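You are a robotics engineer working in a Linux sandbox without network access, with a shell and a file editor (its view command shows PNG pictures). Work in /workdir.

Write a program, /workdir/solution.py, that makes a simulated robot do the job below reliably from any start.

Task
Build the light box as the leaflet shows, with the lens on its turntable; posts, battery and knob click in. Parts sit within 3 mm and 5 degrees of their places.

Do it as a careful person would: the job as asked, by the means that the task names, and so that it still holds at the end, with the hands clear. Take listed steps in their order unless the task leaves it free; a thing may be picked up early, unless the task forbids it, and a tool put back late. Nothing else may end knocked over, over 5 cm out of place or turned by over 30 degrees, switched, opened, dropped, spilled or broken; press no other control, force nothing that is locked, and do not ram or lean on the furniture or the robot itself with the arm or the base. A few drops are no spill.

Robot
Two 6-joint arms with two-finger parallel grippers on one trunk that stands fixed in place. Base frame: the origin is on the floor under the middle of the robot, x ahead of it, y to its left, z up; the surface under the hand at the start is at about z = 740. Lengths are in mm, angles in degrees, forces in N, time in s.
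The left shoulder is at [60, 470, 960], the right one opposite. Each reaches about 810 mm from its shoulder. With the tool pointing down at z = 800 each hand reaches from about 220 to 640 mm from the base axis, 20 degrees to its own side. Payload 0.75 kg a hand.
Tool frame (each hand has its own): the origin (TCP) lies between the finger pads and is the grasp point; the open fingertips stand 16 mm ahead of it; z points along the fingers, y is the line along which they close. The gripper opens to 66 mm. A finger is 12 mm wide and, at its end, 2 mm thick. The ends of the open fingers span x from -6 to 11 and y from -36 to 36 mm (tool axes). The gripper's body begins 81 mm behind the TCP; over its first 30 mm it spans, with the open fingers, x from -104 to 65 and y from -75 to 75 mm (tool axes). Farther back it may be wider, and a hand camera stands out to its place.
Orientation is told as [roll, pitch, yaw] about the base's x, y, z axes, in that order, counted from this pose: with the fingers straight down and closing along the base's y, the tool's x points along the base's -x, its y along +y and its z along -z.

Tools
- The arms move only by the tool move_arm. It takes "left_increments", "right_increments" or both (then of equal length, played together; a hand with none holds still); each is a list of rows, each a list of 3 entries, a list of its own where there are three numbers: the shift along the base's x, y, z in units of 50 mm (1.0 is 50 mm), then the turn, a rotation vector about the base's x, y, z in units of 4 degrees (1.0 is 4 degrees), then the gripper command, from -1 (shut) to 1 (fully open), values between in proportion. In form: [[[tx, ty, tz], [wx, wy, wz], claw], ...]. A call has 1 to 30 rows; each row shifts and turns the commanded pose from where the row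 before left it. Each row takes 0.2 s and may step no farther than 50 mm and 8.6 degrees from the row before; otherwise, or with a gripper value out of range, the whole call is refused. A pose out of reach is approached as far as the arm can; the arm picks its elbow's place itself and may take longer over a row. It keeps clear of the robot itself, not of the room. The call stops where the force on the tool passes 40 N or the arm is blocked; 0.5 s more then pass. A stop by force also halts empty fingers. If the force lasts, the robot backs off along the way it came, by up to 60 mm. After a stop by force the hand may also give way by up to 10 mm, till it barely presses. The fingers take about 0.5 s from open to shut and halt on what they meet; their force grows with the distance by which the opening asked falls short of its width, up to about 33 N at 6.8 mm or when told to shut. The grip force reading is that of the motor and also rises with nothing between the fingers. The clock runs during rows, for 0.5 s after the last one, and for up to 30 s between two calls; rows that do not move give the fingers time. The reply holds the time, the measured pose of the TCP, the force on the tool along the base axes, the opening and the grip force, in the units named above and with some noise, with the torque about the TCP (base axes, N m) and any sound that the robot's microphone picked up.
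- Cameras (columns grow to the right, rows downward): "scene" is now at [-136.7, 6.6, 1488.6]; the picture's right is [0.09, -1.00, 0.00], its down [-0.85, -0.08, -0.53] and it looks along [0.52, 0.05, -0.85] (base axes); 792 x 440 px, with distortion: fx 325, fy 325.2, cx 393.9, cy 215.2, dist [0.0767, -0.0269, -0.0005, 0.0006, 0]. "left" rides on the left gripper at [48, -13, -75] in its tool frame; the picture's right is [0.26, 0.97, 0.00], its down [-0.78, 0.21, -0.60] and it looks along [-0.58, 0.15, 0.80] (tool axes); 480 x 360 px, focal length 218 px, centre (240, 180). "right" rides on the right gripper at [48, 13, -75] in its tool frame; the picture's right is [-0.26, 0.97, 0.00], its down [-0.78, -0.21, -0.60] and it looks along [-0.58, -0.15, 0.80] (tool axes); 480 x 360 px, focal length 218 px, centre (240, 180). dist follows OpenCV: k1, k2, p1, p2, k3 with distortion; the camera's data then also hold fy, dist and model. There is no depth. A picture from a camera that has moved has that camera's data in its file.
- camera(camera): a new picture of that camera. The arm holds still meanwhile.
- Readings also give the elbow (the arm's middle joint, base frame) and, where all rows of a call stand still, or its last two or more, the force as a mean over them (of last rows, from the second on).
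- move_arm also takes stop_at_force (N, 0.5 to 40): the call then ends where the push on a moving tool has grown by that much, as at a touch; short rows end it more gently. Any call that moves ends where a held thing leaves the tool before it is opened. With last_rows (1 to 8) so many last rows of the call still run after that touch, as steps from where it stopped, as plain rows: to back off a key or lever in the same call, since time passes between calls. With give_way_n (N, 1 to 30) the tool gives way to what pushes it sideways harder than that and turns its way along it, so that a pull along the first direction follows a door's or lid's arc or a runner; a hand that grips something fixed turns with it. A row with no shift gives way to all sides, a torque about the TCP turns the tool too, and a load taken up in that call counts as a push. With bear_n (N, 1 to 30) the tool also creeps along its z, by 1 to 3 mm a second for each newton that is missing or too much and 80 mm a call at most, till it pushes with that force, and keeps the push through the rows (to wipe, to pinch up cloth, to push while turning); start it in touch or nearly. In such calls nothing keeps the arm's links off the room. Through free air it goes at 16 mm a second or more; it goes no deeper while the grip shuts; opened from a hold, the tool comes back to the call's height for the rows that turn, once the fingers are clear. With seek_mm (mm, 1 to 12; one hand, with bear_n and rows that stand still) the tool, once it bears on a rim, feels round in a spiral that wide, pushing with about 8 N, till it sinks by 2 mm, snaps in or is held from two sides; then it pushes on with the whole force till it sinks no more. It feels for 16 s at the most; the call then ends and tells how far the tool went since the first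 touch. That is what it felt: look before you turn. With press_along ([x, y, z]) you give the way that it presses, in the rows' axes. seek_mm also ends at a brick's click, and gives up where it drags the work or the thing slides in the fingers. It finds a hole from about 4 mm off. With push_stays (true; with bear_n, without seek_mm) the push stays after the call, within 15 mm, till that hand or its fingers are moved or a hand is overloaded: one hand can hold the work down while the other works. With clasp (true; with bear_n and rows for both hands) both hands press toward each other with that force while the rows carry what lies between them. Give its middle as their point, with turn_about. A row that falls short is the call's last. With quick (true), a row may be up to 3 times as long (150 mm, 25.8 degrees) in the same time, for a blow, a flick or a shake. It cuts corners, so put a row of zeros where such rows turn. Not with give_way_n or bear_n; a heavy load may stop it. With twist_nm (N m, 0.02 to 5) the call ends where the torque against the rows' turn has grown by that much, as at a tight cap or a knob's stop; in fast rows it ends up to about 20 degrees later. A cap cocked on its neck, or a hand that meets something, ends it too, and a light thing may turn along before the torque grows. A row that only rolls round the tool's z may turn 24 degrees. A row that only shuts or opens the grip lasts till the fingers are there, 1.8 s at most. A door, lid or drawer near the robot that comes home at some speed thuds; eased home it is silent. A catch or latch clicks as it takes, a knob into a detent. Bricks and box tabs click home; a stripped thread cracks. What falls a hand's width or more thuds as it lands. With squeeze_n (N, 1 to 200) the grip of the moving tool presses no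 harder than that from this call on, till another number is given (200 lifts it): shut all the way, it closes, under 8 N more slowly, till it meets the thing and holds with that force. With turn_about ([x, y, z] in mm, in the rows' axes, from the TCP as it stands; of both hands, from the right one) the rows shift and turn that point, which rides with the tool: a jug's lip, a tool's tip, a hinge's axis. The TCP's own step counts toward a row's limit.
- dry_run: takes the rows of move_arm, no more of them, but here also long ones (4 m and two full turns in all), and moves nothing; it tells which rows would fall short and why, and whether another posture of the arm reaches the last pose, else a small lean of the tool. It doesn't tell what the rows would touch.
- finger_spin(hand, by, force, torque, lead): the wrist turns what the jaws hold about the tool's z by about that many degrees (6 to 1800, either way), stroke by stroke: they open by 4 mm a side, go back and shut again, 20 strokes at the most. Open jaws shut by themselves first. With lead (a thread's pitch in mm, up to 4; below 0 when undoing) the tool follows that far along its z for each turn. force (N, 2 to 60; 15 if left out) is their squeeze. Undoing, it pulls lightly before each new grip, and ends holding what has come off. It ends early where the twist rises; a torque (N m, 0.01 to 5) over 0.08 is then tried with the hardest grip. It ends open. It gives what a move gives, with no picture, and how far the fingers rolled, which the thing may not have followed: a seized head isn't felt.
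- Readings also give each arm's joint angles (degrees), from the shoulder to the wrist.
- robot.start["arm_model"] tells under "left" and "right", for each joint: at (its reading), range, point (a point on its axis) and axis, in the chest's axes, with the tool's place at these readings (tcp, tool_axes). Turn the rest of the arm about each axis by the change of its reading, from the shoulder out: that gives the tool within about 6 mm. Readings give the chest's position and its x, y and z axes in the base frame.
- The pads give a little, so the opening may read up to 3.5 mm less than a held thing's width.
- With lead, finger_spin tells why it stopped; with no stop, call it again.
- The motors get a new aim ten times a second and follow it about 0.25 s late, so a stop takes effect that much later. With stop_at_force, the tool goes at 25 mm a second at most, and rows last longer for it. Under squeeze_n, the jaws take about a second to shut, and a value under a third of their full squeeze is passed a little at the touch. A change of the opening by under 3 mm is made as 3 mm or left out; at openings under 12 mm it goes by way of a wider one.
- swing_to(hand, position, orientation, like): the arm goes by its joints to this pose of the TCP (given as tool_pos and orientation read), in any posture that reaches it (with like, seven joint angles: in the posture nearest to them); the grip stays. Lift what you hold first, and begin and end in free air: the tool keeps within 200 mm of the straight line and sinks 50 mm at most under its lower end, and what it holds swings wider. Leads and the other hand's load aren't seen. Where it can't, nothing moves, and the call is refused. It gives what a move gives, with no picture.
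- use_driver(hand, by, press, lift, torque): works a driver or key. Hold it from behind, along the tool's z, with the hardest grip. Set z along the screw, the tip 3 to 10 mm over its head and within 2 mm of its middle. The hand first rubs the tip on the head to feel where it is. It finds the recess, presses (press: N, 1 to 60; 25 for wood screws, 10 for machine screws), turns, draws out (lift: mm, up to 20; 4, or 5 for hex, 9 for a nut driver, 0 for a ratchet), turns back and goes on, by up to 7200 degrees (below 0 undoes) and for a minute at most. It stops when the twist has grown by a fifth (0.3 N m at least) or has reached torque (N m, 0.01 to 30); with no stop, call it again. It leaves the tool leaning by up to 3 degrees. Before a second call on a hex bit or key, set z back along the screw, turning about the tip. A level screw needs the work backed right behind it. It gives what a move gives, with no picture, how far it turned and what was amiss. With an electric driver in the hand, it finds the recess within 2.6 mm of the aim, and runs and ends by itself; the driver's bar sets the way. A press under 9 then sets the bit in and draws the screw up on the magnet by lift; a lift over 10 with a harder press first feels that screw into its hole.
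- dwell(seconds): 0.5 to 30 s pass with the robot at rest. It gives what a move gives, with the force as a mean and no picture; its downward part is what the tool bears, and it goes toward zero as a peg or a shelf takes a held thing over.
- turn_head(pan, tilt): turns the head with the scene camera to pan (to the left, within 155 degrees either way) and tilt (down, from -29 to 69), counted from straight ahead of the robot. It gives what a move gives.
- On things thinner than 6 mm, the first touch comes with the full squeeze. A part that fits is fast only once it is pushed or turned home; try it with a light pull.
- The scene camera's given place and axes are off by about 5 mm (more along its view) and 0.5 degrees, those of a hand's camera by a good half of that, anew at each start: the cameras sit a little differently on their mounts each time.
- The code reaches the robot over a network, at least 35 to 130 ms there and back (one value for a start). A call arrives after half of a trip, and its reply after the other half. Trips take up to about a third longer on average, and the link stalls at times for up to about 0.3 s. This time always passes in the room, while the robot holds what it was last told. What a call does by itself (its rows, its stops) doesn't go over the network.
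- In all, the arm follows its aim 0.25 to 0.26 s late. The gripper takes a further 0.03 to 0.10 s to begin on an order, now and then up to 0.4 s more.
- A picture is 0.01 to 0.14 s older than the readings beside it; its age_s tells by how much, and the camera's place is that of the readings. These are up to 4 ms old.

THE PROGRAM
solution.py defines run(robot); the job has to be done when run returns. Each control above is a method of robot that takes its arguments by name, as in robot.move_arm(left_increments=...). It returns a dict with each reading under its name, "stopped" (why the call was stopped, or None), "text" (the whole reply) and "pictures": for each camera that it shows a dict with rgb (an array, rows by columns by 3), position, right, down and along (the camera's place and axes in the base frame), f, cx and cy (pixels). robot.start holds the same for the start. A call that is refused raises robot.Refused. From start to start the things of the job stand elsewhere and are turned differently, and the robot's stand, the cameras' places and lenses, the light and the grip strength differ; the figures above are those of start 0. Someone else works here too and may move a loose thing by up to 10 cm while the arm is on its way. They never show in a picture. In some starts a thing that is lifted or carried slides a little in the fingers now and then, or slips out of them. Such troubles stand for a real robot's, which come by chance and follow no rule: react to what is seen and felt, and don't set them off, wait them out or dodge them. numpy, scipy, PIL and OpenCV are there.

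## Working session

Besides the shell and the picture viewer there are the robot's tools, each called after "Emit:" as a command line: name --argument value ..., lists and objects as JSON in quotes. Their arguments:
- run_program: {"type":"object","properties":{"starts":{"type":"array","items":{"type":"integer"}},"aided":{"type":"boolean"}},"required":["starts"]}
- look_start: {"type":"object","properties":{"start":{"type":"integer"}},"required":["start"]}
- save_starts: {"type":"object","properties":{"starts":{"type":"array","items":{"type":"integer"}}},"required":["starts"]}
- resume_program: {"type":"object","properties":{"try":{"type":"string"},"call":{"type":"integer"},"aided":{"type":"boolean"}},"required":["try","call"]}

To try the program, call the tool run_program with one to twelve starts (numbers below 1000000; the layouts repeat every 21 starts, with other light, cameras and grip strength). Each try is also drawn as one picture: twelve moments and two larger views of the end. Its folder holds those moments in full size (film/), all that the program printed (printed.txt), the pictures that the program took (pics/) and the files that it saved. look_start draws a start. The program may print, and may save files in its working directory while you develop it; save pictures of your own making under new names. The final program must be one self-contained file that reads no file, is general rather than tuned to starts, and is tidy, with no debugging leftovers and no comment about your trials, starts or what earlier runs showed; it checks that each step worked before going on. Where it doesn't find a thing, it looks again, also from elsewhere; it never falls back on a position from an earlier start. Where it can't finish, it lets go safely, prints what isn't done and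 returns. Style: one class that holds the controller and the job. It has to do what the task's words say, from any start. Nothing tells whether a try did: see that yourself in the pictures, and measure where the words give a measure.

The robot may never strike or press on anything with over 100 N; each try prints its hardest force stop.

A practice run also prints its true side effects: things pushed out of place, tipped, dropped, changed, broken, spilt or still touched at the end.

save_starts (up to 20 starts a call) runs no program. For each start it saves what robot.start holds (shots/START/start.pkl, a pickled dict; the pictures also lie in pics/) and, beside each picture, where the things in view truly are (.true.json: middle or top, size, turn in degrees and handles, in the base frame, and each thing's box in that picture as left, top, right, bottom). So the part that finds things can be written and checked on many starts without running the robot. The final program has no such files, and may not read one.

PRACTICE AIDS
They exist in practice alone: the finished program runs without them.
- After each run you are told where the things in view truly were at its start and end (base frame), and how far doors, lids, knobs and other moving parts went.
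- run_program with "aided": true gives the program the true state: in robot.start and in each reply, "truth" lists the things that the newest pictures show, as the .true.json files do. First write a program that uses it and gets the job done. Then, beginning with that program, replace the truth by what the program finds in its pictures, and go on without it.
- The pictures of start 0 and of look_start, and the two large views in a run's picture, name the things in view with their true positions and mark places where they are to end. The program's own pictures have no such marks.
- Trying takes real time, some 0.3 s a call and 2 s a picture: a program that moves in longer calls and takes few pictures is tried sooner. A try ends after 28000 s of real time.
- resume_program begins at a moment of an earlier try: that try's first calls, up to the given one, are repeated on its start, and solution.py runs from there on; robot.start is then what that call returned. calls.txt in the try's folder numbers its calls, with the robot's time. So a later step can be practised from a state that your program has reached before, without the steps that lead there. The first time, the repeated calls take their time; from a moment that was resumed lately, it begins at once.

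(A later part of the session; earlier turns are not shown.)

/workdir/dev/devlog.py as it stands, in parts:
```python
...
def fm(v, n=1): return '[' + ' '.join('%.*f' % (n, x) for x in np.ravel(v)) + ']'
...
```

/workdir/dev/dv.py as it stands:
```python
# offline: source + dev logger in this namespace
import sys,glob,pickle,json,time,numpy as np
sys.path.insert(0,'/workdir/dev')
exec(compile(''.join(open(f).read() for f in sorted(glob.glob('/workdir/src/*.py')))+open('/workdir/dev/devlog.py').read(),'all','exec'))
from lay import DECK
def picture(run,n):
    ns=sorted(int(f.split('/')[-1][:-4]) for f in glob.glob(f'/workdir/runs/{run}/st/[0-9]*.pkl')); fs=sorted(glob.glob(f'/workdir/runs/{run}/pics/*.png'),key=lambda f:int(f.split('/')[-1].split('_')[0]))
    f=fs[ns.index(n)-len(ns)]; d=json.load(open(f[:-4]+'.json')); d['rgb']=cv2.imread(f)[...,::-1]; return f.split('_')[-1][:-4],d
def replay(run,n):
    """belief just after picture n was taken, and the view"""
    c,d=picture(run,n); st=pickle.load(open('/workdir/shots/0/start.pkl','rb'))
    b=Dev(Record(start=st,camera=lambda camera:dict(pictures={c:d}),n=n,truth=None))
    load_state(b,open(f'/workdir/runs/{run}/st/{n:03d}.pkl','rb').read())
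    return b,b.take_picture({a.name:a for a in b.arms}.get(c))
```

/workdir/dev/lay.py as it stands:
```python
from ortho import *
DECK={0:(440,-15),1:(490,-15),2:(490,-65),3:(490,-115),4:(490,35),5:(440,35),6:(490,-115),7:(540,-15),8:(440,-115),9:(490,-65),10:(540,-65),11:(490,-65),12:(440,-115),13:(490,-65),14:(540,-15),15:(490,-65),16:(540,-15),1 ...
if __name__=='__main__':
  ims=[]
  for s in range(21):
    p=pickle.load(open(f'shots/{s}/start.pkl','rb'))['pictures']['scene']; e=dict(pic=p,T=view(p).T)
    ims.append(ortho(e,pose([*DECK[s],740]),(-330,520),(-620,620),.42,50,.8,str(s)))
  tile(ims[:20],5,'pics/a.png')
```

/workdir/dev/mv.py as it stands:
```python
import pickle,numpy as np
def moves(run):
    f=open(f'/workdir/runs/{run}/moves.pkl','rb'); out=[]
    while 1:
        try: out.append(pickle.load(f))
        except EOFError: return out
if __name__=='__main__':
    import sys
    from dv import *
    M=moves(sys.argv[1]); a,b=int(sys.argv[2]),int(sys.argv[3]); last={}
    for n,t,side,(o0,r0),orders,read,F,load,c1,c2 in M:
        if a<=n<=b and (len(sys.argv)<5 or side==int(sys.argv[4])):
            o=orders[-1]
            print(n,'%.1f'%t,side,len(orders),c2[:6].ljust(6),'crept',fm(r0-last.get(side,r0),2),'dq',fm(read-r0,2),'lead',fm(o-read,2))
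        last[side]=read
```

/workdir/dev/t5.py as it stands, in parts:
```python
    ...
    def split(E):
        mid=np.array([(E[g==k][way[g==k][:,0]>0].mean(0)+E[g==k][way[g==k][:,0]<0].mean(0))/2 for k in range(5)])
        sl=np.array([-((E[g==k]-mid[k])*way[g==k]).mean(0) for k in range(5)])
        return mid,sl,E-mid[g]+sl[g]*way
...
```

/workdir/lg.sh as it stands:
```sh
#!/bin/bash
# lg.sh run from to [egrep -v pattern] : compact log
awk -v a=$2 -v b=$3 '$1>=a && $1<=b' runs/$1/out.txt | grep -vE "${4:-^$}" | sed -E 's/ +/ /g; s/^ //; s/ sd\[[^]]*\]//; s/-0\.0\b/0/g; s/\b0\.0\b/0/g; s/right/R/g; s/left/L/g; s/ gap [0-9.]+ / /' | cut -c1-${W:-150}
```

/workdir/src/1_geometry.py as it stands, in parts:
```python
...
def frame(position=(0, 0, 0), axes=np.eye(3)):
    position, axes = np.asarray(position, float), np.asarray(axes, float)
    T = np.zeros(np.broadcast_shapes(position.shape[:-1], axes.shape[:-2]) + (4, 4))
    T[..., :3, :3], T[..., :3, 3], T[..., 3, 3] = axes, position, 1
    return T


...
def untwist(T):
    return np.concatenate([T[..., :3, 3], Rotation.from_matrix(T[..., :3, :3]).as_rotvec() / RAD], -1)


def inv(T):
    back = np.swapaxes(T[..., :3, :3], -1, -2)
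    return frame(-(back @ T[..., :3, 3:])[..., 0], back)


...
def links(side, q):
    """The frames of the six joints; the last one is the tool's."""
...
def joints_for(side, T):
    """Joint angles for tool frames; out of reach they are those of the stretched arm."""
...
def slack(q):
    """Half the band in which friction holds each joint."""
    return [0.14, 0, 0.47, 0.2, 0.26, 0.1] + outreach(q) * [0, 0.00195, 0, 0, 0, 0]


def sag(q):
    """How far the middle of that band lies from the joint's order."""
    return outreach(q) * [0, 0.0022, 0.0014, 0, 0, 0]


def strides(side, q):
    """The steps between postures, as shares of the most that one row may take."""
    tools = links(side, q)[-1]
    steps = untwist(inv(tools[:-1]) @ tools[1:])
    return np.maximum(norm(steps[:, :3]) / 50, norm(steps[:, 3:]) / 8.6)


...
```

```bash
cd /workdir/dev; export OMP_NUM_THREADS=1 OPENBLAS_NUM_THREADS=1; cat > cr1.py <<'E'
from dv import *
from mv import moves
rows=[]
for run in sorted(glob.glob('/workdir/runs/014*')):
    run=run.split('/')[-1]; M=moves(run); last={}; tprev=None
    for n,t,side,(o0,r0),orders,read,F,load,c1,c2 in M:
        if side in last and tprev is not None:
            t1,o1,r1=last[side]
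            if tprev>t1+1 and np.allclose(o1,o0): rows.append(np.r_[tprev-t1,o1-r1,r0-r1,slack(r1)])
        last[side]=t,orders[-1],read; tprev=t
R=np.array(rows); print(len(R))
for j in range(6):
    print('J',j+1)
    for lo,hi in((1,3),(3,6),(6,12),(12,25),(25,999)):
        k=(R[:,0]>lo)&(R[:,0]<=hi); lead,cr=R[k,1+j],R[k,7+j]
        a=np.linalg.lstsq(np.c_[lead,np.ones(k.sum())],cr,rcond=None)[0]
        print('  dt',lo,hi,k.sum(),'slope %.2f off %.2f'%tuple(a),'res %.3f'%np.std(cr-a[0]*lead-a[1]),'rms lead %.2f'%np.sqrt(np.mean(lead**2)))
E
python3 cr1.py; python3 mv.py 014_start0 150 215
```

```text
9
J 1
  dt 1 3 1 slope -0.00 off 0.00 res 0.000 rms lead 0.13
  dt 3 6 3 slope 1.05 off -0.12 res 0.019 rms lead 0.14
  dt 6 12 1 slope 0.00 off 0.03 res 0.000 rms lead 0.14
  dt 12 25 1 slope 0.01 off 0.04 res 0.000 rms lead 0.13
  dt 25 999 3 slope 0.56 off 0.01 res 0.019 rms lead 0.15
J 2
  dt 1 3 1 slope 0.00 off 0.00 res 0.000 rms lead 0.88
  dt 3 6 3 slope -1.45 off 1.06 res 0.015 rms lead 0.77
  dt 6 12 1 slope 0.04 off 0.04 res 0.000 rms lead 0.99
  dt 12 25 1 slope 0.10 off 0.14 res 0.000 rms lead 0.73
  dt 25 999 3 slope -0.32 off 0.59 res 0.179 rms lead 0.94
J 3
  dt 1 3 1 slope 0.01 off 0.03 res 0.000 rms lead 0.42
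  dt 3 6 3 slope 0.48 off 0.29 res 0.036 rms lead 0.37
  dt 6 12 1 slope 0.03 off -0.09 res 0.000 rms lead 0.38
  dt 12 25 1 slope 0.05 off 0.14 res 0.000 rms lead 0.38
  dt 25 999 3 slope 0.16 off -0.12 res 0.128 rms lead 0.46
J 4
  dt 1 3 1 slope 0.00 off 0.00 res 0.000 rms lead 0.20
  dt 3 6 3 slope -0.16 off 0.03 res 0.047 rms lead 0.16
  dt 6 12 1 slope 0.03 off 0.10 res 0.000 rms lead 0.29
  dt 12 25 1 slope -0.00 off 0.05 res 0.000 rms lead 0.06
  dt 25 999 3 slope 0.38 off 0.03 res 0.091 rms lead 0.16
J 5
  dt 1 3 1 slope -0.00 off -0.02 res 0.000 rms lead 0.27
  dt 3 6 3 slope 0.29 off -0.03 res 0.084 rms lead 0.36
  dt 6 12 1 slope 0.03 off -0.09 res 0.000 rms lead 0.30
  dt 12 25 1 slope 0.02 off -0.10 res 0.000 rms lead 0.15
  dt 25 999 3 slope 0.45 off 0.10 res 0.011 rms lead 0.23
J 6
  dt 1 3 1 slope 0.00 off -0.04 res 0.000 rms lead 0.04
  dt 3 6 3 slope -0.21 off -0.11 res 0.010 rms lead 0.12
  dt 6 12 1 slope 0.02 off -0.13 res 0.000 rms lead 0.15
  dt 12 25 1 slope -0.01 off -0.06 res 0.000 rms lead 0.10
  dt 25 999 3 slope 0.43 off 0.02 res 0.016 rms lead 0.21
151 256.9 -1 4 slide  crept [0.03 0.03 0.02 0.07 0.12 0.03] dq [-1.63 1.92 -1.69 -0.76 -1.42 -0.48] lead [-0.12 0.56 -0.19 -0.62 -0.29 0.69]
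152 258.1 -1 3 creep  crept [0.00 0.00 0.00 0.00 0.00 0.00] dq [-0.77 1.06 -0.62 -1.19 -0.55 0.80] lead [-0.15 0.70 -0.30 -0.44 -0.37 0.48]
153 259.6 -1 5 slide  crept [0.00 0.00 0.00 0.00 0.00 0.00] dq [-2.21 3.70 -2.34 -3.16 -1.72 1.91] lead [-0.25 0.65 -0.38 -0.21 -0.39 0.22]
154 260.6 -1 1 set_ga crept [0.00 0.00 0.00 0.00 0.00 0.00] dq [-0.02 0.07 -0.29 0.43 -0.06 -0.48] lead [-0.23 0.58 -0.09 -0.63 -0.33 0.70]
155 264.7 -1 18 slide  crept [0.00 0.00 0.00 0.00 0.00 0.00] dq [-0.29 -15.73 -10.25 28.13 8.58 -36.75] lead [0.06 -0.58 -0.73 -0.12 0.41 -0.19]
158 277.7 -1 57 travel crept [0.03 -0.05 0.12 -0.16 0.03 0.21] dq [-17.75 39.56 -67.62 103.73 23.74 213.22] lead [-0.15 0.07 1.20 0.32 -0.43 0.19]
161 286.5 1 37 inspec crept [0.12 -0.76 0.20 -0.03 -0.05 -0.06] dq [-22.18 12.04 7.46 70.49 -8.28 83.86] lead [-0.04 1.29 -0.57 -0.88 0.40 0.84]
164 296.4 1 41 inspec crept [0.01 -0.05 0.12 0.02 0.06 -0.12] dq [32.04 -14.79 -1.15 -144.99 -26.35 -25.92] lead [0.13 0.60 0.71 -1.44 -1.38 0.97]
167 305.0 1 36 inspec crept [0.15 -0.09 0.13 -0.24 -0.03 0.28] dq [-28.81 5.99 -19.48 94.47 23.69 74.04] lead [-0.13 0.97 -0.31 0.61 -0.19 0.02]
169 306.6 -1 4 slide  crept [-0.08 0.23 -0.17 0.07 0.05 0.00] dq [-0.18 -2.33 7.04 5.06 -4.80 -4.91] lead [-0.11 -0.65 -0.35 -0.21 0.44 0.18]
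171 307.9 -1 3 creep  crept [0.00 0.00 0.00 0.00 0.00 0.00] dq [0.03 -0.17 0.66 -0.05 -0.05 -0.63] lead [0.14 -0.82 0.85 0.45 -0.59 -0.60]
172 309.1 -1 3 creep  crept [0.00 0.00 0.00 0.00 0.00 0.00] dq [0.00 -0.09 0.51 0.25 -0.33 -0.45] lead [0.15 -0.88 0.65 0.26 -0.43 -0.30]
173 310.3 -1 3 creep  crept [0.00 0.00 0.00 0.00 0.00 0.00] dq [-0.02 -0.14 0.56 0.42 -0.49 -0.60] lead [0.17 -0.86 0.55 -0.03 -0.20 -0.02]
175 311.7 -1 3 bear_d crept [0.00 0.00 0.00 0.00 0.00 0.00] dq [-0.34 3.29 -7.53 -5.12 5.50 6.40] lead [0.70 0.90 0.75 -0.78 -0.06 0.15]
177 313.0 -1 3 creep  crept [0.00 0.00 0.00 0.00 0.00 0.00] dq [0.57 -3.08 5.70 -0.13 -3.45 -2.28] lead [0.10 -0.69 0.21 -0.50 -0.01 0.17]
179 314.3 -1 3 bear_d crept [0.00 0.00 0.00 0.00 0.00 0.00] dq [-0.22 1.52 -0.67 -1.24 1.11 0.55] lead [0.40 1.04 -0.26 -0.34 0.45 0.48]
181 315.8 -1 4 creep  crept [0.00 0.00 0.00 0.00 0.00 0.00] dq [-0.79 0.18 3.09 0.97 -2.04 -2.78] lead [1.43 0.86 0.62 -0.55 -0.10 0.16]
182 317.3 -1 5 creep  crept [0.00 0.00 0.00 0.00 0.00 0.00] dq [0.63 1.70 4.21 1.20 -3.71 -4.08] lead [0.74 1.02 -0.08 0.05 0.61 0.04]
183 318.9 -1 5 creep  crept [0.00 0.00 0.00 0.00 0.00 0.00] dq [0.55 2.07 3.28 3.41 -3.98 -4.65] lead [0.19 0.94 1.26 -0.57 0.29 -1.04]
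184 320.1 -1 3 bear_d crept [0.00 0.00 0.00 0.00 0.00 0.00] dq [0.02 -0.00 0.02 -0.19 0.07 0.50] lead [0.03 1.35 0.91 -1.71 1.55 -0.32]
185 321.2 -1 3 bear_d crept [0.00 0.00 0.00 0.00 0.00 0.00] dq [-0.09 0.82 -0.19 0.02 0.14 -0.18] lead [0.12 1.45 1.54 -2.07 1.40 -0.26]
186 322.6 -1 4 creep  crept [0.00 0.00 0.00 0.00 0.00 0.00] dq [-0.17 0.08 0.93 1.46 -1.14 -1.86] lead [0.43 1.17 1.76 -0.69 -0.28 -1.69]
187 323.7 -1 3 bear_d crept [0.00 0.00 0.00 0.00 0.00 0.00] dq [0.10 0.05 -0.47 -0.82 0.74 0.82] lead [0.19 1.04 1.56 -1.64 0.82 -0.50]
188 324.9 -1 3 bear_d crept [0.00 0.00 0.00 0.00 0.00 0.00] dq [-0.02 -0.03 0.06 0.02 -0.00 -0.04] lead [0.20 1.99 1.92 -2.00 0.82 -0.57]
189 325.6 -1 1 insert crept [0.00 0.00 0.00 0.00 0.00 0.00] dq [0.03 -0.01 0.00 -0.01 -0.05 0.23] lead [-0.03 0.01 -0.00 0.01 0.05 -0.23]
190 329.6 -1 17 slide  crept [0.00 0.00 0.00 0.00 0.00 0.00] dq [0.15 1.72 -30.30 -9.40 20.73 21.02] lead [0.16 -0.23 1.16 -0.22 -0.41 0.21]
193 333.9 1 16 inspec crept [-0.08 0.23 -0.20 0.18 0.13 -0.21] dq [-3.94 15.70 20.59 61.90 13.35 -56.75] lead [-0.30 1.04 0.22 -0.05 0.61 -0.07]
197 350.6 1 73 inspec crept [0.03 -0.01 0.06 0.03 0.08 -0.07] dq [46.55 -17.77 0.67 -195.46 -22.76 -195.81] lead [0.04 1.18 0.07 -0.40 0.43 -0.39]
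199 352.9 1 7 inspec crept [0.10 -0.04 0.06 -0.04 0.02 0.05] dq [-1.58 11.33 -8.73 -7.75 17.90 4.23] lead [-0.10 1.11 -0.49 -0.12 0.04 0.38]
202 363.7 1 47 way_to crept [0.09 -0.01 0.08 -0.07 0.06 0.07] dq [-55.07 -60.63 36.39 89.76 17.45 159.33] lead [0.33 -0.49 -0.57 -0.26 1.45 1.30]
203 366.3 -1 10 travel crept [0.05 0.52 -0.73 -0.13 0.36 0.06] dq [17.40 -34.46 44.69 -18.99 -2.17 5.32] lead [0.04 -0.89 -0.69 0.02 0.59 -0.37]
205 367.6 1 1 set_ga crept [-0.00 -0.01 0.03 0.03 0.08 -0.00] dq [-0.02 -0.08 0.10 -0.10 -0.00 0.19] lead [-0.12 -0.40 0.34 0.27 0.18 -0.08]
206 373.8 1 28 travel crept [0.00 0.00 0.00 0.00 0.00 0.00] dq [36.04 20.23 -20.62 31.99 -37.14 122.94] lead [0.38 0.42 0.56 0.09 -0.54 0.33]
208 375.3 1 4 slide  crept [0.08 -0.08 0.17 0.09 -0.09 -0.12] dq [0.88 1.44 -1.11 0.11 -1.06 0.58] lead [0.15 0.51 0.31 0.35 -0.64 -0.21]
209 376.5 1 3 creep  crept [0.00 0.00 0.00 0.00 0.00 0.00] dq [0.49 1.15 -0.05 -0.14 -0.62 -0.03] lead [0.18 0.58 -0.26 -0.13 -0.52 0.09]
210 378.1 1 5 slide  crept [0.00 0.00 0.00 0.00 0.00 0.00] dq [1.45 2.82 -0.21 0.87 -3.51 -0.53] lead [0.17 0.74 -0.55 -0.19 -0.13 0.13]
211 379.0 1 1 set_ga crept [0.00 0.00 0.00 0.00 0.00 0.00] dq [-0.06 0.03 -0.06 0.02 0.05 -0.04] lead [0.22 0.71 -0.49 -0.22 -0.18 0.17]
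212 379.8 -1 1 let_go crept [0.06 -0.25 0.13 -0.07 0.05 0.03] dq [-0.02 -0.00 -0.02 0.00 0.02 -0.01] lead [0.02 0.00 0.02 -0.00 -0.02 0.01]
213 380.7 -1 1 set_ga crept [0.00 0.00 0.00 0.00 0.00 0.00] dq [0.03 -0.05 0.04 -0.08 -0.08 0.05] lead [-0.03 0.05 -0.04 0.08 0.08 -0.05]
214 382.7 -1 7 slide  crept [0.00 0.00 0.00 0.00 0.00 0.00] dq [-2.16 -1.67 -5.25 0.23 7.37 0.28] lead [-0.30 -0.87 -0.23 0.31 0.03 0.37]
```

```bash
cd /workdir/dev; export OMP_NUM_THREADS=1 OPENBLAS_NUM_THREADS=1; cat > cr2.py <<'E'
from dv import *
from mv import moves
from scipy.optimize import least_squares
D=[]
for ri,run in enumerate(sorted(glob.glob('/workdir/runs/014*'))):
    run=run.split('/')[-1]; M=moves(run)
    calls={int(l.split()[0]):float(l.split()[1]) for l in open(f'/workdir/runs/{run}/calls.txt') if l.split()[0].isdigit()}
    out=open(f'/workdir/runs/{run}/out.txt').read()
    stops={int(l.split()[0]) for l in out.splitlines() if '!! stopped' in l}
    lastgap={}
    for i,(n,t,side,(o0,r0),orders,read,F,load,c1,c2) in enumerate(M):
        if n in stops or c1!='follow': continue
        D.append(dict(run=ri,name=run,n=n,t=t,side=side,o0=o0,r0=r0,orders=orders,read=read,load=load,c2=c2,F=F,dur=t-calls.get(n-1,t)))
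pickle.dump(D,open('/tmp/D.pkl','wb'))
import collections; print(collections.Counter(d['c2'] for d in D))
# long free moves: final lead vs direction
for c in ('travel','inspect','slide'):
  S=[d for d in D if d['c2']==c and len(d['orders'])>3 and (c!='slide' or len(d['orders'])>8)]
  print(c,len(S))
  for j in range(6):
    v=np.array([d['orders'][-2][j]-d['orders'][-3][j] for d in S]); lead=np.array([d['orders'][-1][j]-d['read'][j] for d in S]); sl=np.array([slack(d['read'])[j] for d in S])
    v2=np.array([d['orders'][-3][j]-d['orders'][-4][j] for d in S])
    k=np.abs(v)>0.15
    A=np.c_[np.sign(v)*sl,np.ones(len(v)),v,v2][k]; a=np.linalg.lstsq(A,lead[k],rcond=None)[0]
    print('  J',j+1,k.sum(),fm(a,2),'res %.2f'%np.std(lead[k]-A@a),'raw %.2f'%np.std((lead-np.sign(v)*sl)[k]))
print([ (len(d['orders']),round(d['dur'],1)) for d in D if len(d['orders'])<12][:40])
E
python3 cr2.py
```

```text
Counter({'creep': 826, 'slide': 441, 'inspect': 358, 'travel': 298, 'survey': 24, 'shove': 10, 'way_to': 3})
travel 293
  J 1 226 [1.38 -0.01 -0.15 0.04] res 0.36 raw 0.36
  J 2 254 [0.57 0.23 0.27 -0.08] res 0.43 raw 0.49
  J 3 251 [0.45 0.02 -0.05 0.02] res 0.81 raw 0.84
  J 4 238 [-0.15 0.01 0.23 0.01] res 0.49 raw 0.52
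  J 5 245 [0.92 0.01 0.17 -0.09] res 0.56 raw 0.56
  J 6 263 [2.95 0.01 0.11 -0.07] res 0.62 raw 0.65
inspect 352
  J 1 221 [1.48 -0.02 -0.24 0.08] res 0.42 raw 0.42
  J 2 278 [0.84 0.03 -0.22 0.15] res 0.58 raw 0.58
  J 3 266 [0.86 0.18 -0.41 0.18] res 0.71 raw 0.72
  J 4 278 [1.16 -0.02 0.09 0.01] res 0.63 raw 0.65
  J 5 274 [1.00 0.04 -0.04 0.03] res 0.61 raw 0.62
  J 6 319 [0.65 -0.02 0.04 0.03] res 0.79 raw 0.80
slide 36
  J 1 1 [0.00 -0.04 0.02 0.04] res 0.00 raw 0.00
  J 2 27 [0.78 -0.06 -0.20 0.07] res 0.24 raw 0.37
  J 3 36 [0.15 -0.32 -0.44 0.37] res 0.57 raw 0.59
  J 4 35 [0.53 -0.14 -0.37 0.28] res 0.26 raw 0.30
  J 5 36 [1.32 0.06 -0.20 -0.06] res 0.38 raw 0.39
  J 6 36 [1.98 0.12 -0.19 0.14] res 0.40 raw 0.40
[(10, 0.0), (4, 1.4), (3, 1.1), (5, 1.6), (7, 1.9), (3, 1.3), (3, 1.2), (3, 1.2), (3, 1.2), (3, 1.1), (7, 2.0), (4, 1.4), (3, 1.2), (5, 1.6), (6, 1.8), (3, 1.3), (3, 1.4), (3, 1.1), (3, 1.2), (3, 1.1), (3, 1.2), (3, 1.1), (3, 1.2), (7, 1.9), (4, 1.5), (3, 1.1), (5, 1.6), (6, 1.8), (3, 1.3), (3, 1.3), (3, 1.2), (3, 1.1), (3, 1.2), (3, 1.2), (3, 1.2), (7, 1.9), (4, 1.5), (3, 1.1), (5, 1.6), (7, 1.9)]
```

```bash
cd /workdir/dev; export OMP_NUM_THREADS=1 OPENBLAS_NUM_THREADS=1; cat > cr3.py <<'E'
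from dv import *
from mv import moves
run=sys.argv[1]; a,b=int(sys.argv[2]),int(sys.argv[3])
M=moves(run); last={}
for n,t,side,(o0,r0),orders,read,F,load,c1,c2 in M:
    if a<=n<=b and load:
        o=orders[-1]
        print(n,'%.1f'%t,len(orders),c2[:5],'do',fm(o-o0,2),'dq',fm(read-r0,2),'lead',fm(o-read,2), 'F',fm(F,0))
E
grep -n "insert" ../runs/014_start12/out.txt ../runs/014_start17/out.txt | head -20
```

```text
../runs/014_start12/out.txt:47:  32    80  > insert right
../runs/014_start12/out.txt:87:  61   130  > insert right
../runs/014_start12/out.txt:125:  88   172  > insert right
../runs/014_start12/out.txt:168: 118   219  > insert left
../runs/014_start12/out.txt:224: 162   291  > insert right
../runs/014_start12/out.txt:501: 339   531  > insert right
../runs/014_start17/out.txt:47:  27    60  > insert right
../runs/014_start17/out.txt:88:  57   109  > insert right
../runs/014_start17/out.txt:138:  95   181  > insert right
../runs/014_start17/out.txt:179: 128   243  > insert left
../runs/014_start17/out.txt:224: 161   301  > insert right
../runs/014_start17/out.txt:522: 361   568  > insert right
```

```bash
cd /workdir/dev; export OMP_NUM_THREADS=1 OPENBLAS_NUM_THREADS=1; python3 cr3.py 014_start12 162 235 | sed 's/-0.00/0/g; s/0\.00/0/g; s/\b0\././g'; cd ..; ./lg.sh 014_start12 162 200 "fit .* (deck|post)|way|uncert"
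```

```text
163 293.6 10 trave do [-16.11 17.73 -16.28 7.14 -12.44 5.75] dq [-15.79 18.33 -16.76 6.87 -11.92 5.85] lead [-.22 .19 .42 .22 -.61 .05] F [-7 -3 1]
170 306.9 3 slide do [-.21 -2.64 1.20 -.75 .60 .55] dq [-.16 -1.42 1.04 -.71 .14 .56] lead [-.15 -.38 -.01 .12 .30 .09] F [8 4 1]
172 308.3 3 creep do [-.01 2.59 .50 .90 -1.07 -.99] dq [0 .45 1.32 .68 -1.12 -.96] lead [-.15 1.27 -.45 .08 .32 .07] F [1 0 1]
173 309.5 3 creep do [-.06 0 0 .17 .55 -.31] dq [-.22 .10 .07 .70 .32 -.86] lead [.02 1.00 .03 -.38 .20 .51] F [-3 -1 2]
174 310.7 3 creep do [.32 0 0 -.55 -.67 .28] dq [0 -.01 .04 0 -.26 .42] lead [.24 1.00 .26 -.58 -.18 .01] F [-0 0 5]
175 311.9 3 creep do [.03 0 0 -.13 -.01 -.39] dq [.08 .02 -.05 -.13 -.07 -.01] lead [.13 .98 .44 -.35 -.16 -.32] F [-7 -2 2]
176 313.1 3 creep do [.13 .27 0 -.36 -.10 -.17] dq [.29 .05 -.16 -.46 .11 -.17] lead [-.03 1.21 .62 -.16 -.43 -.19] F [-3 -2 4]
178 314.4 3 bear_ do [.03 1.02 -.95 -.99 1.34 1.30] dq [.23 .50 -.85 -.41 .61 .53] lead [-.22 1.74 .52 -.74 .30 .58] F [-2 -0 8]
180 315.4 1 inser do [.22 -1.74 -.52 .74 -.30 -.58] dq [.06 .05 -.18 -.36 .07 -.08] lead [-.06 -.05 .18 .36 -.07 .08] F [-3 -0 -1]
181 316.8 4 slide do [-.50 1.33 -3.85 -.89 2.77 3.30] dq [-.35 .26 -3.06 -.74 2.37 2.79] lead [-.15 1.07 -.79 -.15 .40 .51] F [-8 -3 0]
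186 324.6 4 slide do [-.37 -2.69 3.95 2.84 -2.63 -2.89] dq [-.31 -.82 2.63 2.10 -2.03 -1.91] lead [-.17 -.91 .91 .59 -.33 -.62] F [10 4 1]
188 325.9 3 creep do [-.01 2.19 1.17 .52 -.62 -1.23] dq [0 .19 1.58 .76 -.98 -1.78] lead [-.16 1.01 .15 .04 .08 .35] F [2 0 2]
189 327.1 3 creep do [-.05 0 0 .05 .64 .26] dq [-.14 .25 -.01 -.03 .53 .19] lead [-.06 .75 .35 .22 -.02 .16] F [-2 -1 0]
190 328.3 3 creep do [-.04 0 0 .23 -.66 -.42] dq [-.05 .03 -.01 .17 -.35 .02] lead [-.09 .87 .43 .27 -.16 -.32] F [2 1 2]
191 329.5 3 creep do [-.01 0 0 .15 .61 -.25] dq [.01 .03 0 .24 .27 -.27] lead [-.15 .92 .46 .13 .11 -.16] F [0 1 1]
192 330.7 3 creep do [.43 0 .63 -.61 -1.20 -.44] dq [.12 -.07 .43 -.01 -.70 -.44] lead [.17 1.04 .67 -.43 -.30 -.13] F [2 0 1]
194 332.1 3 creep do [-.02 -.04 .53 .69 -.25 -.62] dq [-.05 -.09 1.37 .47 -.84 -1.01] lead [.21 1.09 -.16 -.22 .29 .27] F [-0 0 -1]
196 333.4 3 creep do [-.03 0 1.81 .61 -1.22 -1.62] dq [.03 -.01 1.55 .43 -.94 -1.46] lead [.15 1.10 .09 -.04 .01 .11] F [3 -1 1]
197 334.8 4 creep do [0 .57 2.06 .78 -1.53 -2.29] dq [.04 .32 1.81 .58 -1.54 -2.08] lead [.11 1.35 .35 .15 .03 -.11] F [1 -1 2]
198 336.2 4 creep do [-.28 1.18 2.77 1.30 -2.23 -3.51] dq [-.11 1.49 2.18 1.32 -1.86 -3.18] lead [-.06 1.04 .94 .13 -.34 -.44] F [0 0 3]
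199 337.8 5 creep do [.28 2.29 3.12 2.06 -2.92 -5.01] dq [.06 2.14 3.61 2.12 -3.13 -5.51] lead [.16 1.20 .45 .07 -.13 .07] F [1 -1 2]
200 339.4 5 creep do [0 3.02 2.19 2.29 -2.63 -5.04] dq [-.02 3.01 2.21 2.46 -2.60 -5.30] lead [.17 1.21 .43 -.10 -.16 .33] F [1 -0 2]
201 340.8 4 creep do [0 .97 .43 .67 -.67 -1.40] dq [-.01 .49 .26 .43 -.41 -.66] lead [.19 1.69 .60 .14 -.42 -.41] F [0 -3 7]
202 341.9 3 bear_ do [-.14 -.02 -.04 -1.37 .44 1.19] dq [-.02 .04 -.04 .01 .10 .52] lead [.07 1.63 .60 -1.25 -.08 .26] F [1 1 9]
203 343.1 3 bear_ do [0 .76 .30 -.44 -.10 -.03] dq [.02 -.05 .03 -.11 -.04 .02] lead [.05 2.43 .87 -1.57 -.14 .22] F [3 -0 16]
204 343.9 1 inser do [-.05 -2.43 -.87 1.57 .14 -.22] dq [0 .06 .01 .14 -.04 -.18] lead [0 -.06 -.01 -.14 .04 .18] F [6 2 0]
205 347.9 17 slide do [.05 -9.01 -15.45 -8.71 13.13 21.03] dq [.01 -8.44 -14.77 -8.44 12.98 20.65] lead [.04 -.57 -.68 -.27 .15 .37] F [0 1 -0]
211 359.1 3 slide do [-.18 2.20 2.06 .96 -1.33 -1.13] dq [.02 .47 1.56 .66 -1.03 -.81] lead [-.16 1.17 .26 .03 -.18 -.03] F [0 0 2]
213 360.4 3 creep do [-.02 .22 .72 .09 -.51 -.76] dq [-.10 .31 .70 .22 -.45 -.88] lead [-.06 .95 .45 .04 -.31 .03] F [1 1 2]
214 361.6 3 creep do [.33 .06 .68 .10 -.49 -.59] dq [.03 .08 .28 .06 -.47 -.02] lead [.18 .96 .86 .18 -.31 -.61] F [2 -1 5]
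216 362.9 3 creep do [.03 .13 .21 .09 -.19 -.30] dq [0 .04 .07 .23 -.10 -.15] lead [.21 1.04 1.00 .04 -.39 -.76] F [3 1 6]
218 364.3 3 bear_ do [-.22 .67 -.14 -.67 .95 .35] dq [.05 .70 .16 -.32 .40 -.50] lead [-.06 1.02 .70 -.31 .16 .09] F [0 0 2]
220 365.6 3 creep do [-.18 -.01 1.42 1.54 -1.53 -1.88] dq [-.02 .23 .93 .55 -.87 -.88] lead [-.21 .77 1.18 .68 -.50 -.92] F [1 -0 2]
221 367.0 4 creep do [0 .45 1.71 .62 -1.24 -1.89] dq [-.11 .66 1.58 .81 -1.08 -2.27] lead [-.11 .56 1.32 .50 -.65 -.54] F [2 1 2]
222 368.4 4 creep do [.28 1.31 3.10 1.41 -2.45 -3.93] dq [.02 .87 3.51 1.42 -2.74 -3.87] lead [.15 1.00 .91 .49 -.37 -.60] F [2 1 1]
223 370.0 5 creep do [0 2.45 3.22 2.12 -3.00 -5.26] dq [.04 2.71 2.96 2.03 -2.89 -5.27] lead [.11 .74 1.17 .58 -.48 -.58] F [2 0 1]
224 371.6 5 creep do [-.28 3.21 2.17 2.34 -2.67 -5.23] dq [-.14 2.87 2.83 2.69 -2.86 -5.69] lead [-.02 1.08 .51 .23 -.29 -.12] F [1 0 3]
225 372.8 3 creep do [.28 .68 .28 .45 -.46 -.96] dq [-.04 -.02 .25 .69 -.29 -.53] lead [.30 1.78 .54 -.01 -.46 -.55] F [0 -3 10]
226 374.0 3 bear_ do [-.14 -.13 -.08 -1.44 .50 1.35] dq [.04 -.08 .03 -.23 -.07 .12] lead [.11 1.73 .43 -1.21 .10 .69] F [-1 0 10]
227 375.2 3 bear_ do [0 .79 .31 -.42 -.13 -.06] dq [.01 .01 -.09 -.16 .09 .08] lead [.11 2.50 .83 -1.48 -.11 .56] F [-3 -1 16]
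228 376.0 1 inser do [-.11 -2.50 -.83 1.48 .11 -.56] dq [.03 .05 -.06 -.11 -.03 .08] lead [-.03 -.05 .06 .11 .03 -.08] F [0 1 -0]
229 380.0 17 slide do [.08 -8.96 -15.19 -8.13 12.84 20.95] dq [.10 -7.95 -15.12 -7.90 12.51 20.87] lead [-.03 -1.00 -.08 -.22 .34 .08] F [1 0 -0]
234 388.4 3 slide do [-.17 -.32 2.80 .71 -1.88 -1.50] dq [.04 -.19 1.41 -.06 -1.29 -.70] lead [-.21 -.86 1.22 .59 -.30 -.63] F [9 3 1]
162 291 fit R backdrop n33 met0.68 BOLD(0.55) chi1 [1.7 0 6.0 -0.3 -0.4 0] err[174.0 52.9 4.7] t7
162 291 > insert R
164 294 fit R backdrop n39 met0.97 chi1 [-1.1 -0.3 -4.5 0.2 -0.1 0] err[-71.0 -121.5 0.4] t0
166 299 gap L 66.0 -> 66.0
167 299 fit L backdrop n73 met1.00 chi0 [-1.3 0.1 -1.5 0 0.4 -0.1] err[-70.2 -122.8 -0.9] t0
169 306 fit L backdrop n50 met0.86 chi2 [0.2 -0.6 0.1 0 0.1 0.2] err[-71.2 -123.0 -0.6] t0
170 307 slide R [541.5 -143.0 1044.0] short [1.7 1.3 -2.3] F [8 4 1] feet[94.0 85.1 150.8 94.0 -88.9 151.6]
171 307 fit L backdrop n52 met0.83 chi0 [-0.1 0.1 0.1 0 0 0] err[-73.0 -114.7 -1.3] t0
172 308 creep R err [-0.3 -0.4 -2.4 -1.3 -0.4 -2.4] F [1 0 1] feet[94.8 86.6 141.1 93.8 -87.4 141.1]
173 310 creep R err [-1.3 0.3 -0.9 -0.9 0.3 -2.6] F [-3 -1 2] feet[93.8 87.3 142.6 94.2 -86.7 140.9]
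174 311 creep R err [0 0.4 -1.0 -0.9 0.4 -2.7] F [-0 0 5] feet[95.1 87.4 142.5 94.1 -86.6 140.8]
175 312 creep R err [0.2 0.7 -1.4 -0.6 0.7 -2.8] F [-7 -2 2] feet[95.3 87.6 142.1 94.5 -86.3 140.7]
176 313 creep R err [-1.6 1.4 2.9 -0.8 1.4 2.8] F [-3 -2 4] feet[93.5 88.4 140.5 94.3 -85.6 140.4]
177 313 fit L backdrop n47 met0.94 BOLD(0.81) chi0 [0.7 0.7 0.5 0.3 0.3 -0.1] err[-71.2 -118.0 -0.5] t1
178 314 bear 6 feet[92.1 88.7 139.7 94.0 -85.3 139.8] F [-2 -0 8] gap 1.9
179 314 fit L backdrop n50 met0.84 chi3 [-2.0 1.5 0.3 0.5 0.5 -0.4] err[-67.3 -117.8 0.6] t2
181 317 slide R [541.4 -142.7 1048.6] short [0.3 0.2 1.4] F [-8 -3 0] feet[94.9 86.5 152.5 95.3 -87.5 152.7]
182 317 fit R backdrop n47 met0.88 chi3 [4.0 -1.4 -0.8 -0.5 -1.8 0.3] err[-74.5 -115.1 -0.7] t2
183 317 fit L backdrop n52 met0.92 chi1 [0.7 -0.3 -0.4 -0.1 0 0] err[-75.2 -114.9 -1.0] t2
185 323 fit L backdrop n99 met0.93 chi5 [-0.7 0 -0.4 0.1 -0.2 0.2] err[-74.0 -115.7 -0.7] t2
186 325 slide R [541.6 -142.7 1043.7] short [-0.6 0.3 -2.5] F [10 4 1] feet[96.5 86.2 151.0 95.9 -87.8 151.7]
187 325 fit L backdrop n98 met0.94 chi3 [0.1 -0.4 -0.2 -0.1 0 0] err[-74.1 -118.9 -1.3] t0
188 326 creep R err [0.7 0.6 -1.1 0.7 0.6 -1.4] F [2 0 2] feet[95.7 87.5 142.4 95.8 -86.5 142.1]
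189 327 creep R err [-1.9 -1.2 -4.2 -1.3 -1.2 -3.9] F [-2 -1 0] feet[93.2 85.8 139.3 93.7 -88.2 139.6]
190 328 creep R err [0.7 -0.7 -3.4 0.1 -0.7 -3.8] F [2 1 2] feet[95.7 86.2 140.1 95.2 -87.8 139.7]
191 330 creep R err [-1.3 0.2 -2.7 -0.7 0.2 -3.7] F [0 1 1] feet[93.8 87.2 140.8 94.4 -86.8 139.8]
192 331 creep R err [0.6 1.0 2.7 0.7 1.0 1.9] F [2 0 1] feet[95.7 87.9 139.0 95.8 -86.1 138.1]
193 331 fit L backdrop n96 met0.94 chi0 [0.5 0.1 -0.4 0 -0.1 -0.2] err[-73.1 -120.1 -1.4] t0
194 332 creep R err [1.1 0.4 -1.2 0.1 0.4 -2.0] F [-0 0 -1] feet[96.1 87.4 132.7 95.2 -86.6 131.8]
195 332 fit L backdrop n94 met0.88 chi0 [0.1 0 -0.1 -0.1 -0.1 0.1] err[-72.3 -119.9 -1.4] t0
196 333 creep R err [0.1 0.4 -0.3 -0.3 0.4 -0.8] F [3 -1 1] feet[95.2 87.4 124.5 94.8 -86.6 124.0]
197 335 creep R err [1.5 0.5 3.2 0.8 0.5 2.8] F [1 -1 2] feet[96.5 87.4 112.1 95.9 -86.6 111.7]
198 336 creep R err [2.4 0.5 3.9 1.7 0.5 3.2] F [0 0 3] feet[97.5 87.4 88.2 96.8 -86.6 87.5]
199 338 creep R err [1.5 0.4 2.5 1.3 0.4 2.0] F [1 -1 2] feet[96.6 87.4 50.7 96.3 -86.6 50.2]
200 339 creep R err [1.8 0.9 3.1 1.8 0.9 2.3] F [1 -0 2] feet[96.8 87.9 13.8 96.8 -86.1 12.9]
```

```bash
cd /workdir/dev; export OMP_NUM_THREADS=1 OPENBLAS_NUM_THREADS=1; cat > cr4.py <<'E'
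from dv import *
from mv import moves
D=[]
for ri,run in enumerate(sorted(glob.glob('/workdir/runs/014*'))):
    run=run.split('/')[-1]; M=moves(run)
    out=open(f'/workdir/runs/{run}/out.txt').read()
    stops={int(l.split()[0]) for l in out.splitlines() if '!! stopped' in l}
    C={}; seg={}
    for i,(n,t,side,(o0,r0),orders,read,F,load,c1,c2) in enumerate(M):
        if side not in C: C[side]=links(side,r0)[-1]; seg[side]=0
        q=[o0]
        for order in orders: q+=list(np.linspace(q[-1],order,2+int(strides(side,np.array([q[-1],order]))[0]/0.9))[1:])
        q=np.array(q); P=links(side,q-sag(q))[-1]
        T=frame(C[side][:3,3]+P[:,:3,3]-P[0,:3,3],P[:,:3,:3]@P[0,:3,:3].T@C[side][:3,:3])
        C[side]=T[-1]
        stop=n in stops
        D.append(dict(run=ri,name=run,n=n,t=t,side=side,cmd=joints_for(side,T),T=T,r0=r0,read=read,load=load,c1=c1,c2=c2,F=F,stop=stop,seg=seg[side]))
        if stop: C[side]=links(side,read)[-1]; seg[side]+=1
pickle.dump(D,open('/tmp/D.pkl','wb'))
for d in D:
    if d['name']=='014_start12' and d['side']==1 and d['n']<200: print(d['n'],d['c2'][:6],len(d['cmd']),'lead',fm(d['cmd'][-1]-d['read'],2),'cart',fm(d['T'][-1][:3,3]-links(1,d['read'])[-1][:3,3]),fm(untwist(d['T'][-1]@inv(links(1,d['read'])[-1]))[3:]))
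E
python3 cr4.py | sed 's/-0.00/0/g; s/0\.00/0/g; s/\b0\././g' | awk 'NR%2==0'
```

```text
15 travel 22 lead [.84 -.18 1.29 -.99 -2.13 .86] cart [-2.0 1.2 -4.6] [-.5 -1.1 -.0]
21 travel 58 lead [-.23 .52 -1.26 .72 .96 -.23] cart [2.1 -.1 3.3] [1.0 .0 .3]
25 travel 32 lead [.47 .02 .47 -.88 -1.01 .73] cart [-1.1 1.2 -2.8] [-.2 -.7 -.2]
28 creep 4 lead [.45 -.09 -.29 -.74 -1.00 .40] cart [.8 4.3 3.1] [.6 -1.2 .0]
30 set_ga 2 lead [.47 -.33 -.12 -1.06 -.94 .78] cart [.6 3.5 4.1] [.5 -1.3 -.2]
33 travel 23 lead [-.11 .52 -.26 -.45 .50 .47] cart [1.0 -2.5 -3.2] [-.6 .2 -.6]
41 creep 4 lead [.03 .28 -.23 .19 .02 -.28] cart [.2 1.0 -1.5] [-.0 .2 .2]
43 creep 4 lead [-.17 .59 -.44 .38 .57 .14] cart [.5 -1.5 -3.7] [-.1 .6 -.7]
45 creep 4 lead [.09 .53 -.48 .14 .39 .33] cart [.2 .9 -2.6] [-.0 .3 -.4]
47 bear_d 4 lead [.12 3.02 .65 1.42 1.54 -.31] cart [-12.7 -6.4 -34.2] [-2.3 4.6 -1.0]
49 set_ga 2 lead [-.09 -.64 -.85 .22 .51 -.21] cart [3.5 1.2 10.4] [.6 -.8 -.2]
54 travel 23 lead [.47 -.24 -.58 -.76 -.50 .70] cart [-.3 4.4 6.1] [.6 -1.0 -.1]
57 creep 4 lead [.57 .06 -.80 -1.07 -.74 .94] cart [.1 5.4 4.1] [.5 -1.2 -.3]
59 set_ga 2 lead [.38 -.01 -.67 -.93 -.76 .72] cart [1.4 4.4 4.3] [.6 -1.2 -.3]
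62 travel 28 lead [.15 1.17 -2.56 .48 1.31 -.57] cart [.3 3.5 1.2] [.1 .2 -.2]
68 creep 4 lead [-.32 .75 -2.00 .15 .77 -.27] cart [4.5 -.4 3.4] [.4 -.3 -.6]
70 creep 4 lead [-.27 1.01 -2.22 .49 .99 -.44] cart [3.4 .3 1.1] [.3 .1 -.5]
72 creep 4 lead [-.35 .53 -.96 .14 -.10 .55] cart [4.1 -.4 -.1] [.8 -.2 -.7]
74 bear_d 4 lead [-.24 2.54 -.87 1.68 1.29 -.32] cart [-4.1 -4.3 -26.9] [-1.4 2.9 -1.0]
76 let_go 3 lead [-.15 -.51 -2.43 .49 1.17 -.58] cart [3.7 2.5 19.3] [1.5 -.8 -.4]
78 slide 8 lead [.17 -1.00 -1.75 .47 1.43 -.22] cart [-.8 2.2 20.0] [1.4 -.6 -.5]
83 slide 5 lead [.37 .12 -1.08 -1.29 -.49 1.21] cart [1.6 4.3 5.0] [.4 -1.0 -.5]
85 slide 6 lead [.38 -.02 -1.12 -1.40 -.04 1.45] cart [.4 3.6 6.4] [.3 -.8 -.4]
87 slide 8 lead [.39 -2.44 -.45 -.90 -.74 .65] cart [.6 4.6 32.4] [2.6 -2.1 -.4]
95 slide 4 lead [.60 .33 .21 .42 -1.61 -.30] cart [1.5 1.9 -4.0] [-.5 -.7 -.5]
98 creep 4 lead [.25 .22 .56 .63 -1.61 -.69] cart [1.3 -.3 -4.6] [-.5 -.7 -.7]
100 bear_d 4 lead [.42 .27 .49 -.46 -1.60 .32] cart [-.4 -1.4 -6.5] [-1.3 -.3 -.5]
102 creep 4 lead [.12 .56 .57 1.02 -1.65 -1.31] cart [1.7 -.9 -6.4] [-.4 -.7 -.7]
104 bear_d 4 lead [.48 2.06 1.21 -1.41 -2.19 -.53] cart [-7.3 -6.3 -22.7] [-3.0 .9 .6]
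106 set_ga 2 lead [.45 -.36 -.35 .22 -1.48 .15] cart [5.3 2.2 2.2] [-.3 -1.4 -.7]
121 inspec 21 lead [.35 .25 .04 -.19 -.86 -.21] cart [-.5 2.0 -3.8] [-.2 -.6 .1]
151 set_ga 2 lead [.26 -.55 .20 -.11 -1.37 -.09] cart [2.5 2.9 1.8] [.2 -1.5 -.5]
155 slide 5 lead [-.26 -1.14 1.12 1.50 -.53 -1.70] cart [-3.8 -.1 6.3] [2.2 -.5 .7]
157 slide 6 lead [-.31 .26 1.07 1.18 -.64 -1.36] cart [.3 .9 -4.8] [1.0 .6 .2]
163 travel 11 lead [-.58 -.43 .80 1.90 -.69 -1.75] cart [2.2 -1.4 4.6] [1.9 -.8 -.1]
172 creep 4 lead [-.60 .41 .31 2.03 -.02 -1.76] cart [2.1 -.8 -.5] [1.8 -.0 .3]
174 creep 4 lead [-.13 .32 .20 .95 -.20 -1.35] cart [.8 1.0 -1.7] [.8 -.4 .5]
176 creep 4 lead [-.34 .53 .39 1.04 -.33 -1.72] cart [2.2 -.6 -4.5] [.8 -.3 .4]
180 insert 2 lead [-.38 -.76 .01 1.56 -.01 -1.45] cart [.3 -.2 11.3] [1.8 -1.3 .4]
186 slide 5 lead [-.54 -1.66 .84 2.19 -.27 -1.89] cart [-1.6 -1.3 16.9] [2.5 -1.7 .3]
189 creep 4 lead [-.46 .15 .30 1.99 .24 -1.22] cart [.3 -.0 2.1] [1.8 .3 .3]
191 creep 4 lead [-.47 .10 .29 1.96 .30 -1.62] cart [.1 -.2 2.5] [1.8 -.1 .6]
194 creep 4 lead [-.12 .25 -.38 1.59 .43 -1.26] cart [-.2 2.4 4.0] [1.6 -.4 .8]
197 creep 5 lead [-.22 .59 0 1.95 .32 -1.68] cart [.2 2.2 -.6] [1.7 .1 .7]
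199 creep 6 lead [-.16 .60 -.15 1.82 .48 -1.54] cart [.2 2.3 -.1] [1.6 .0 .5]
```

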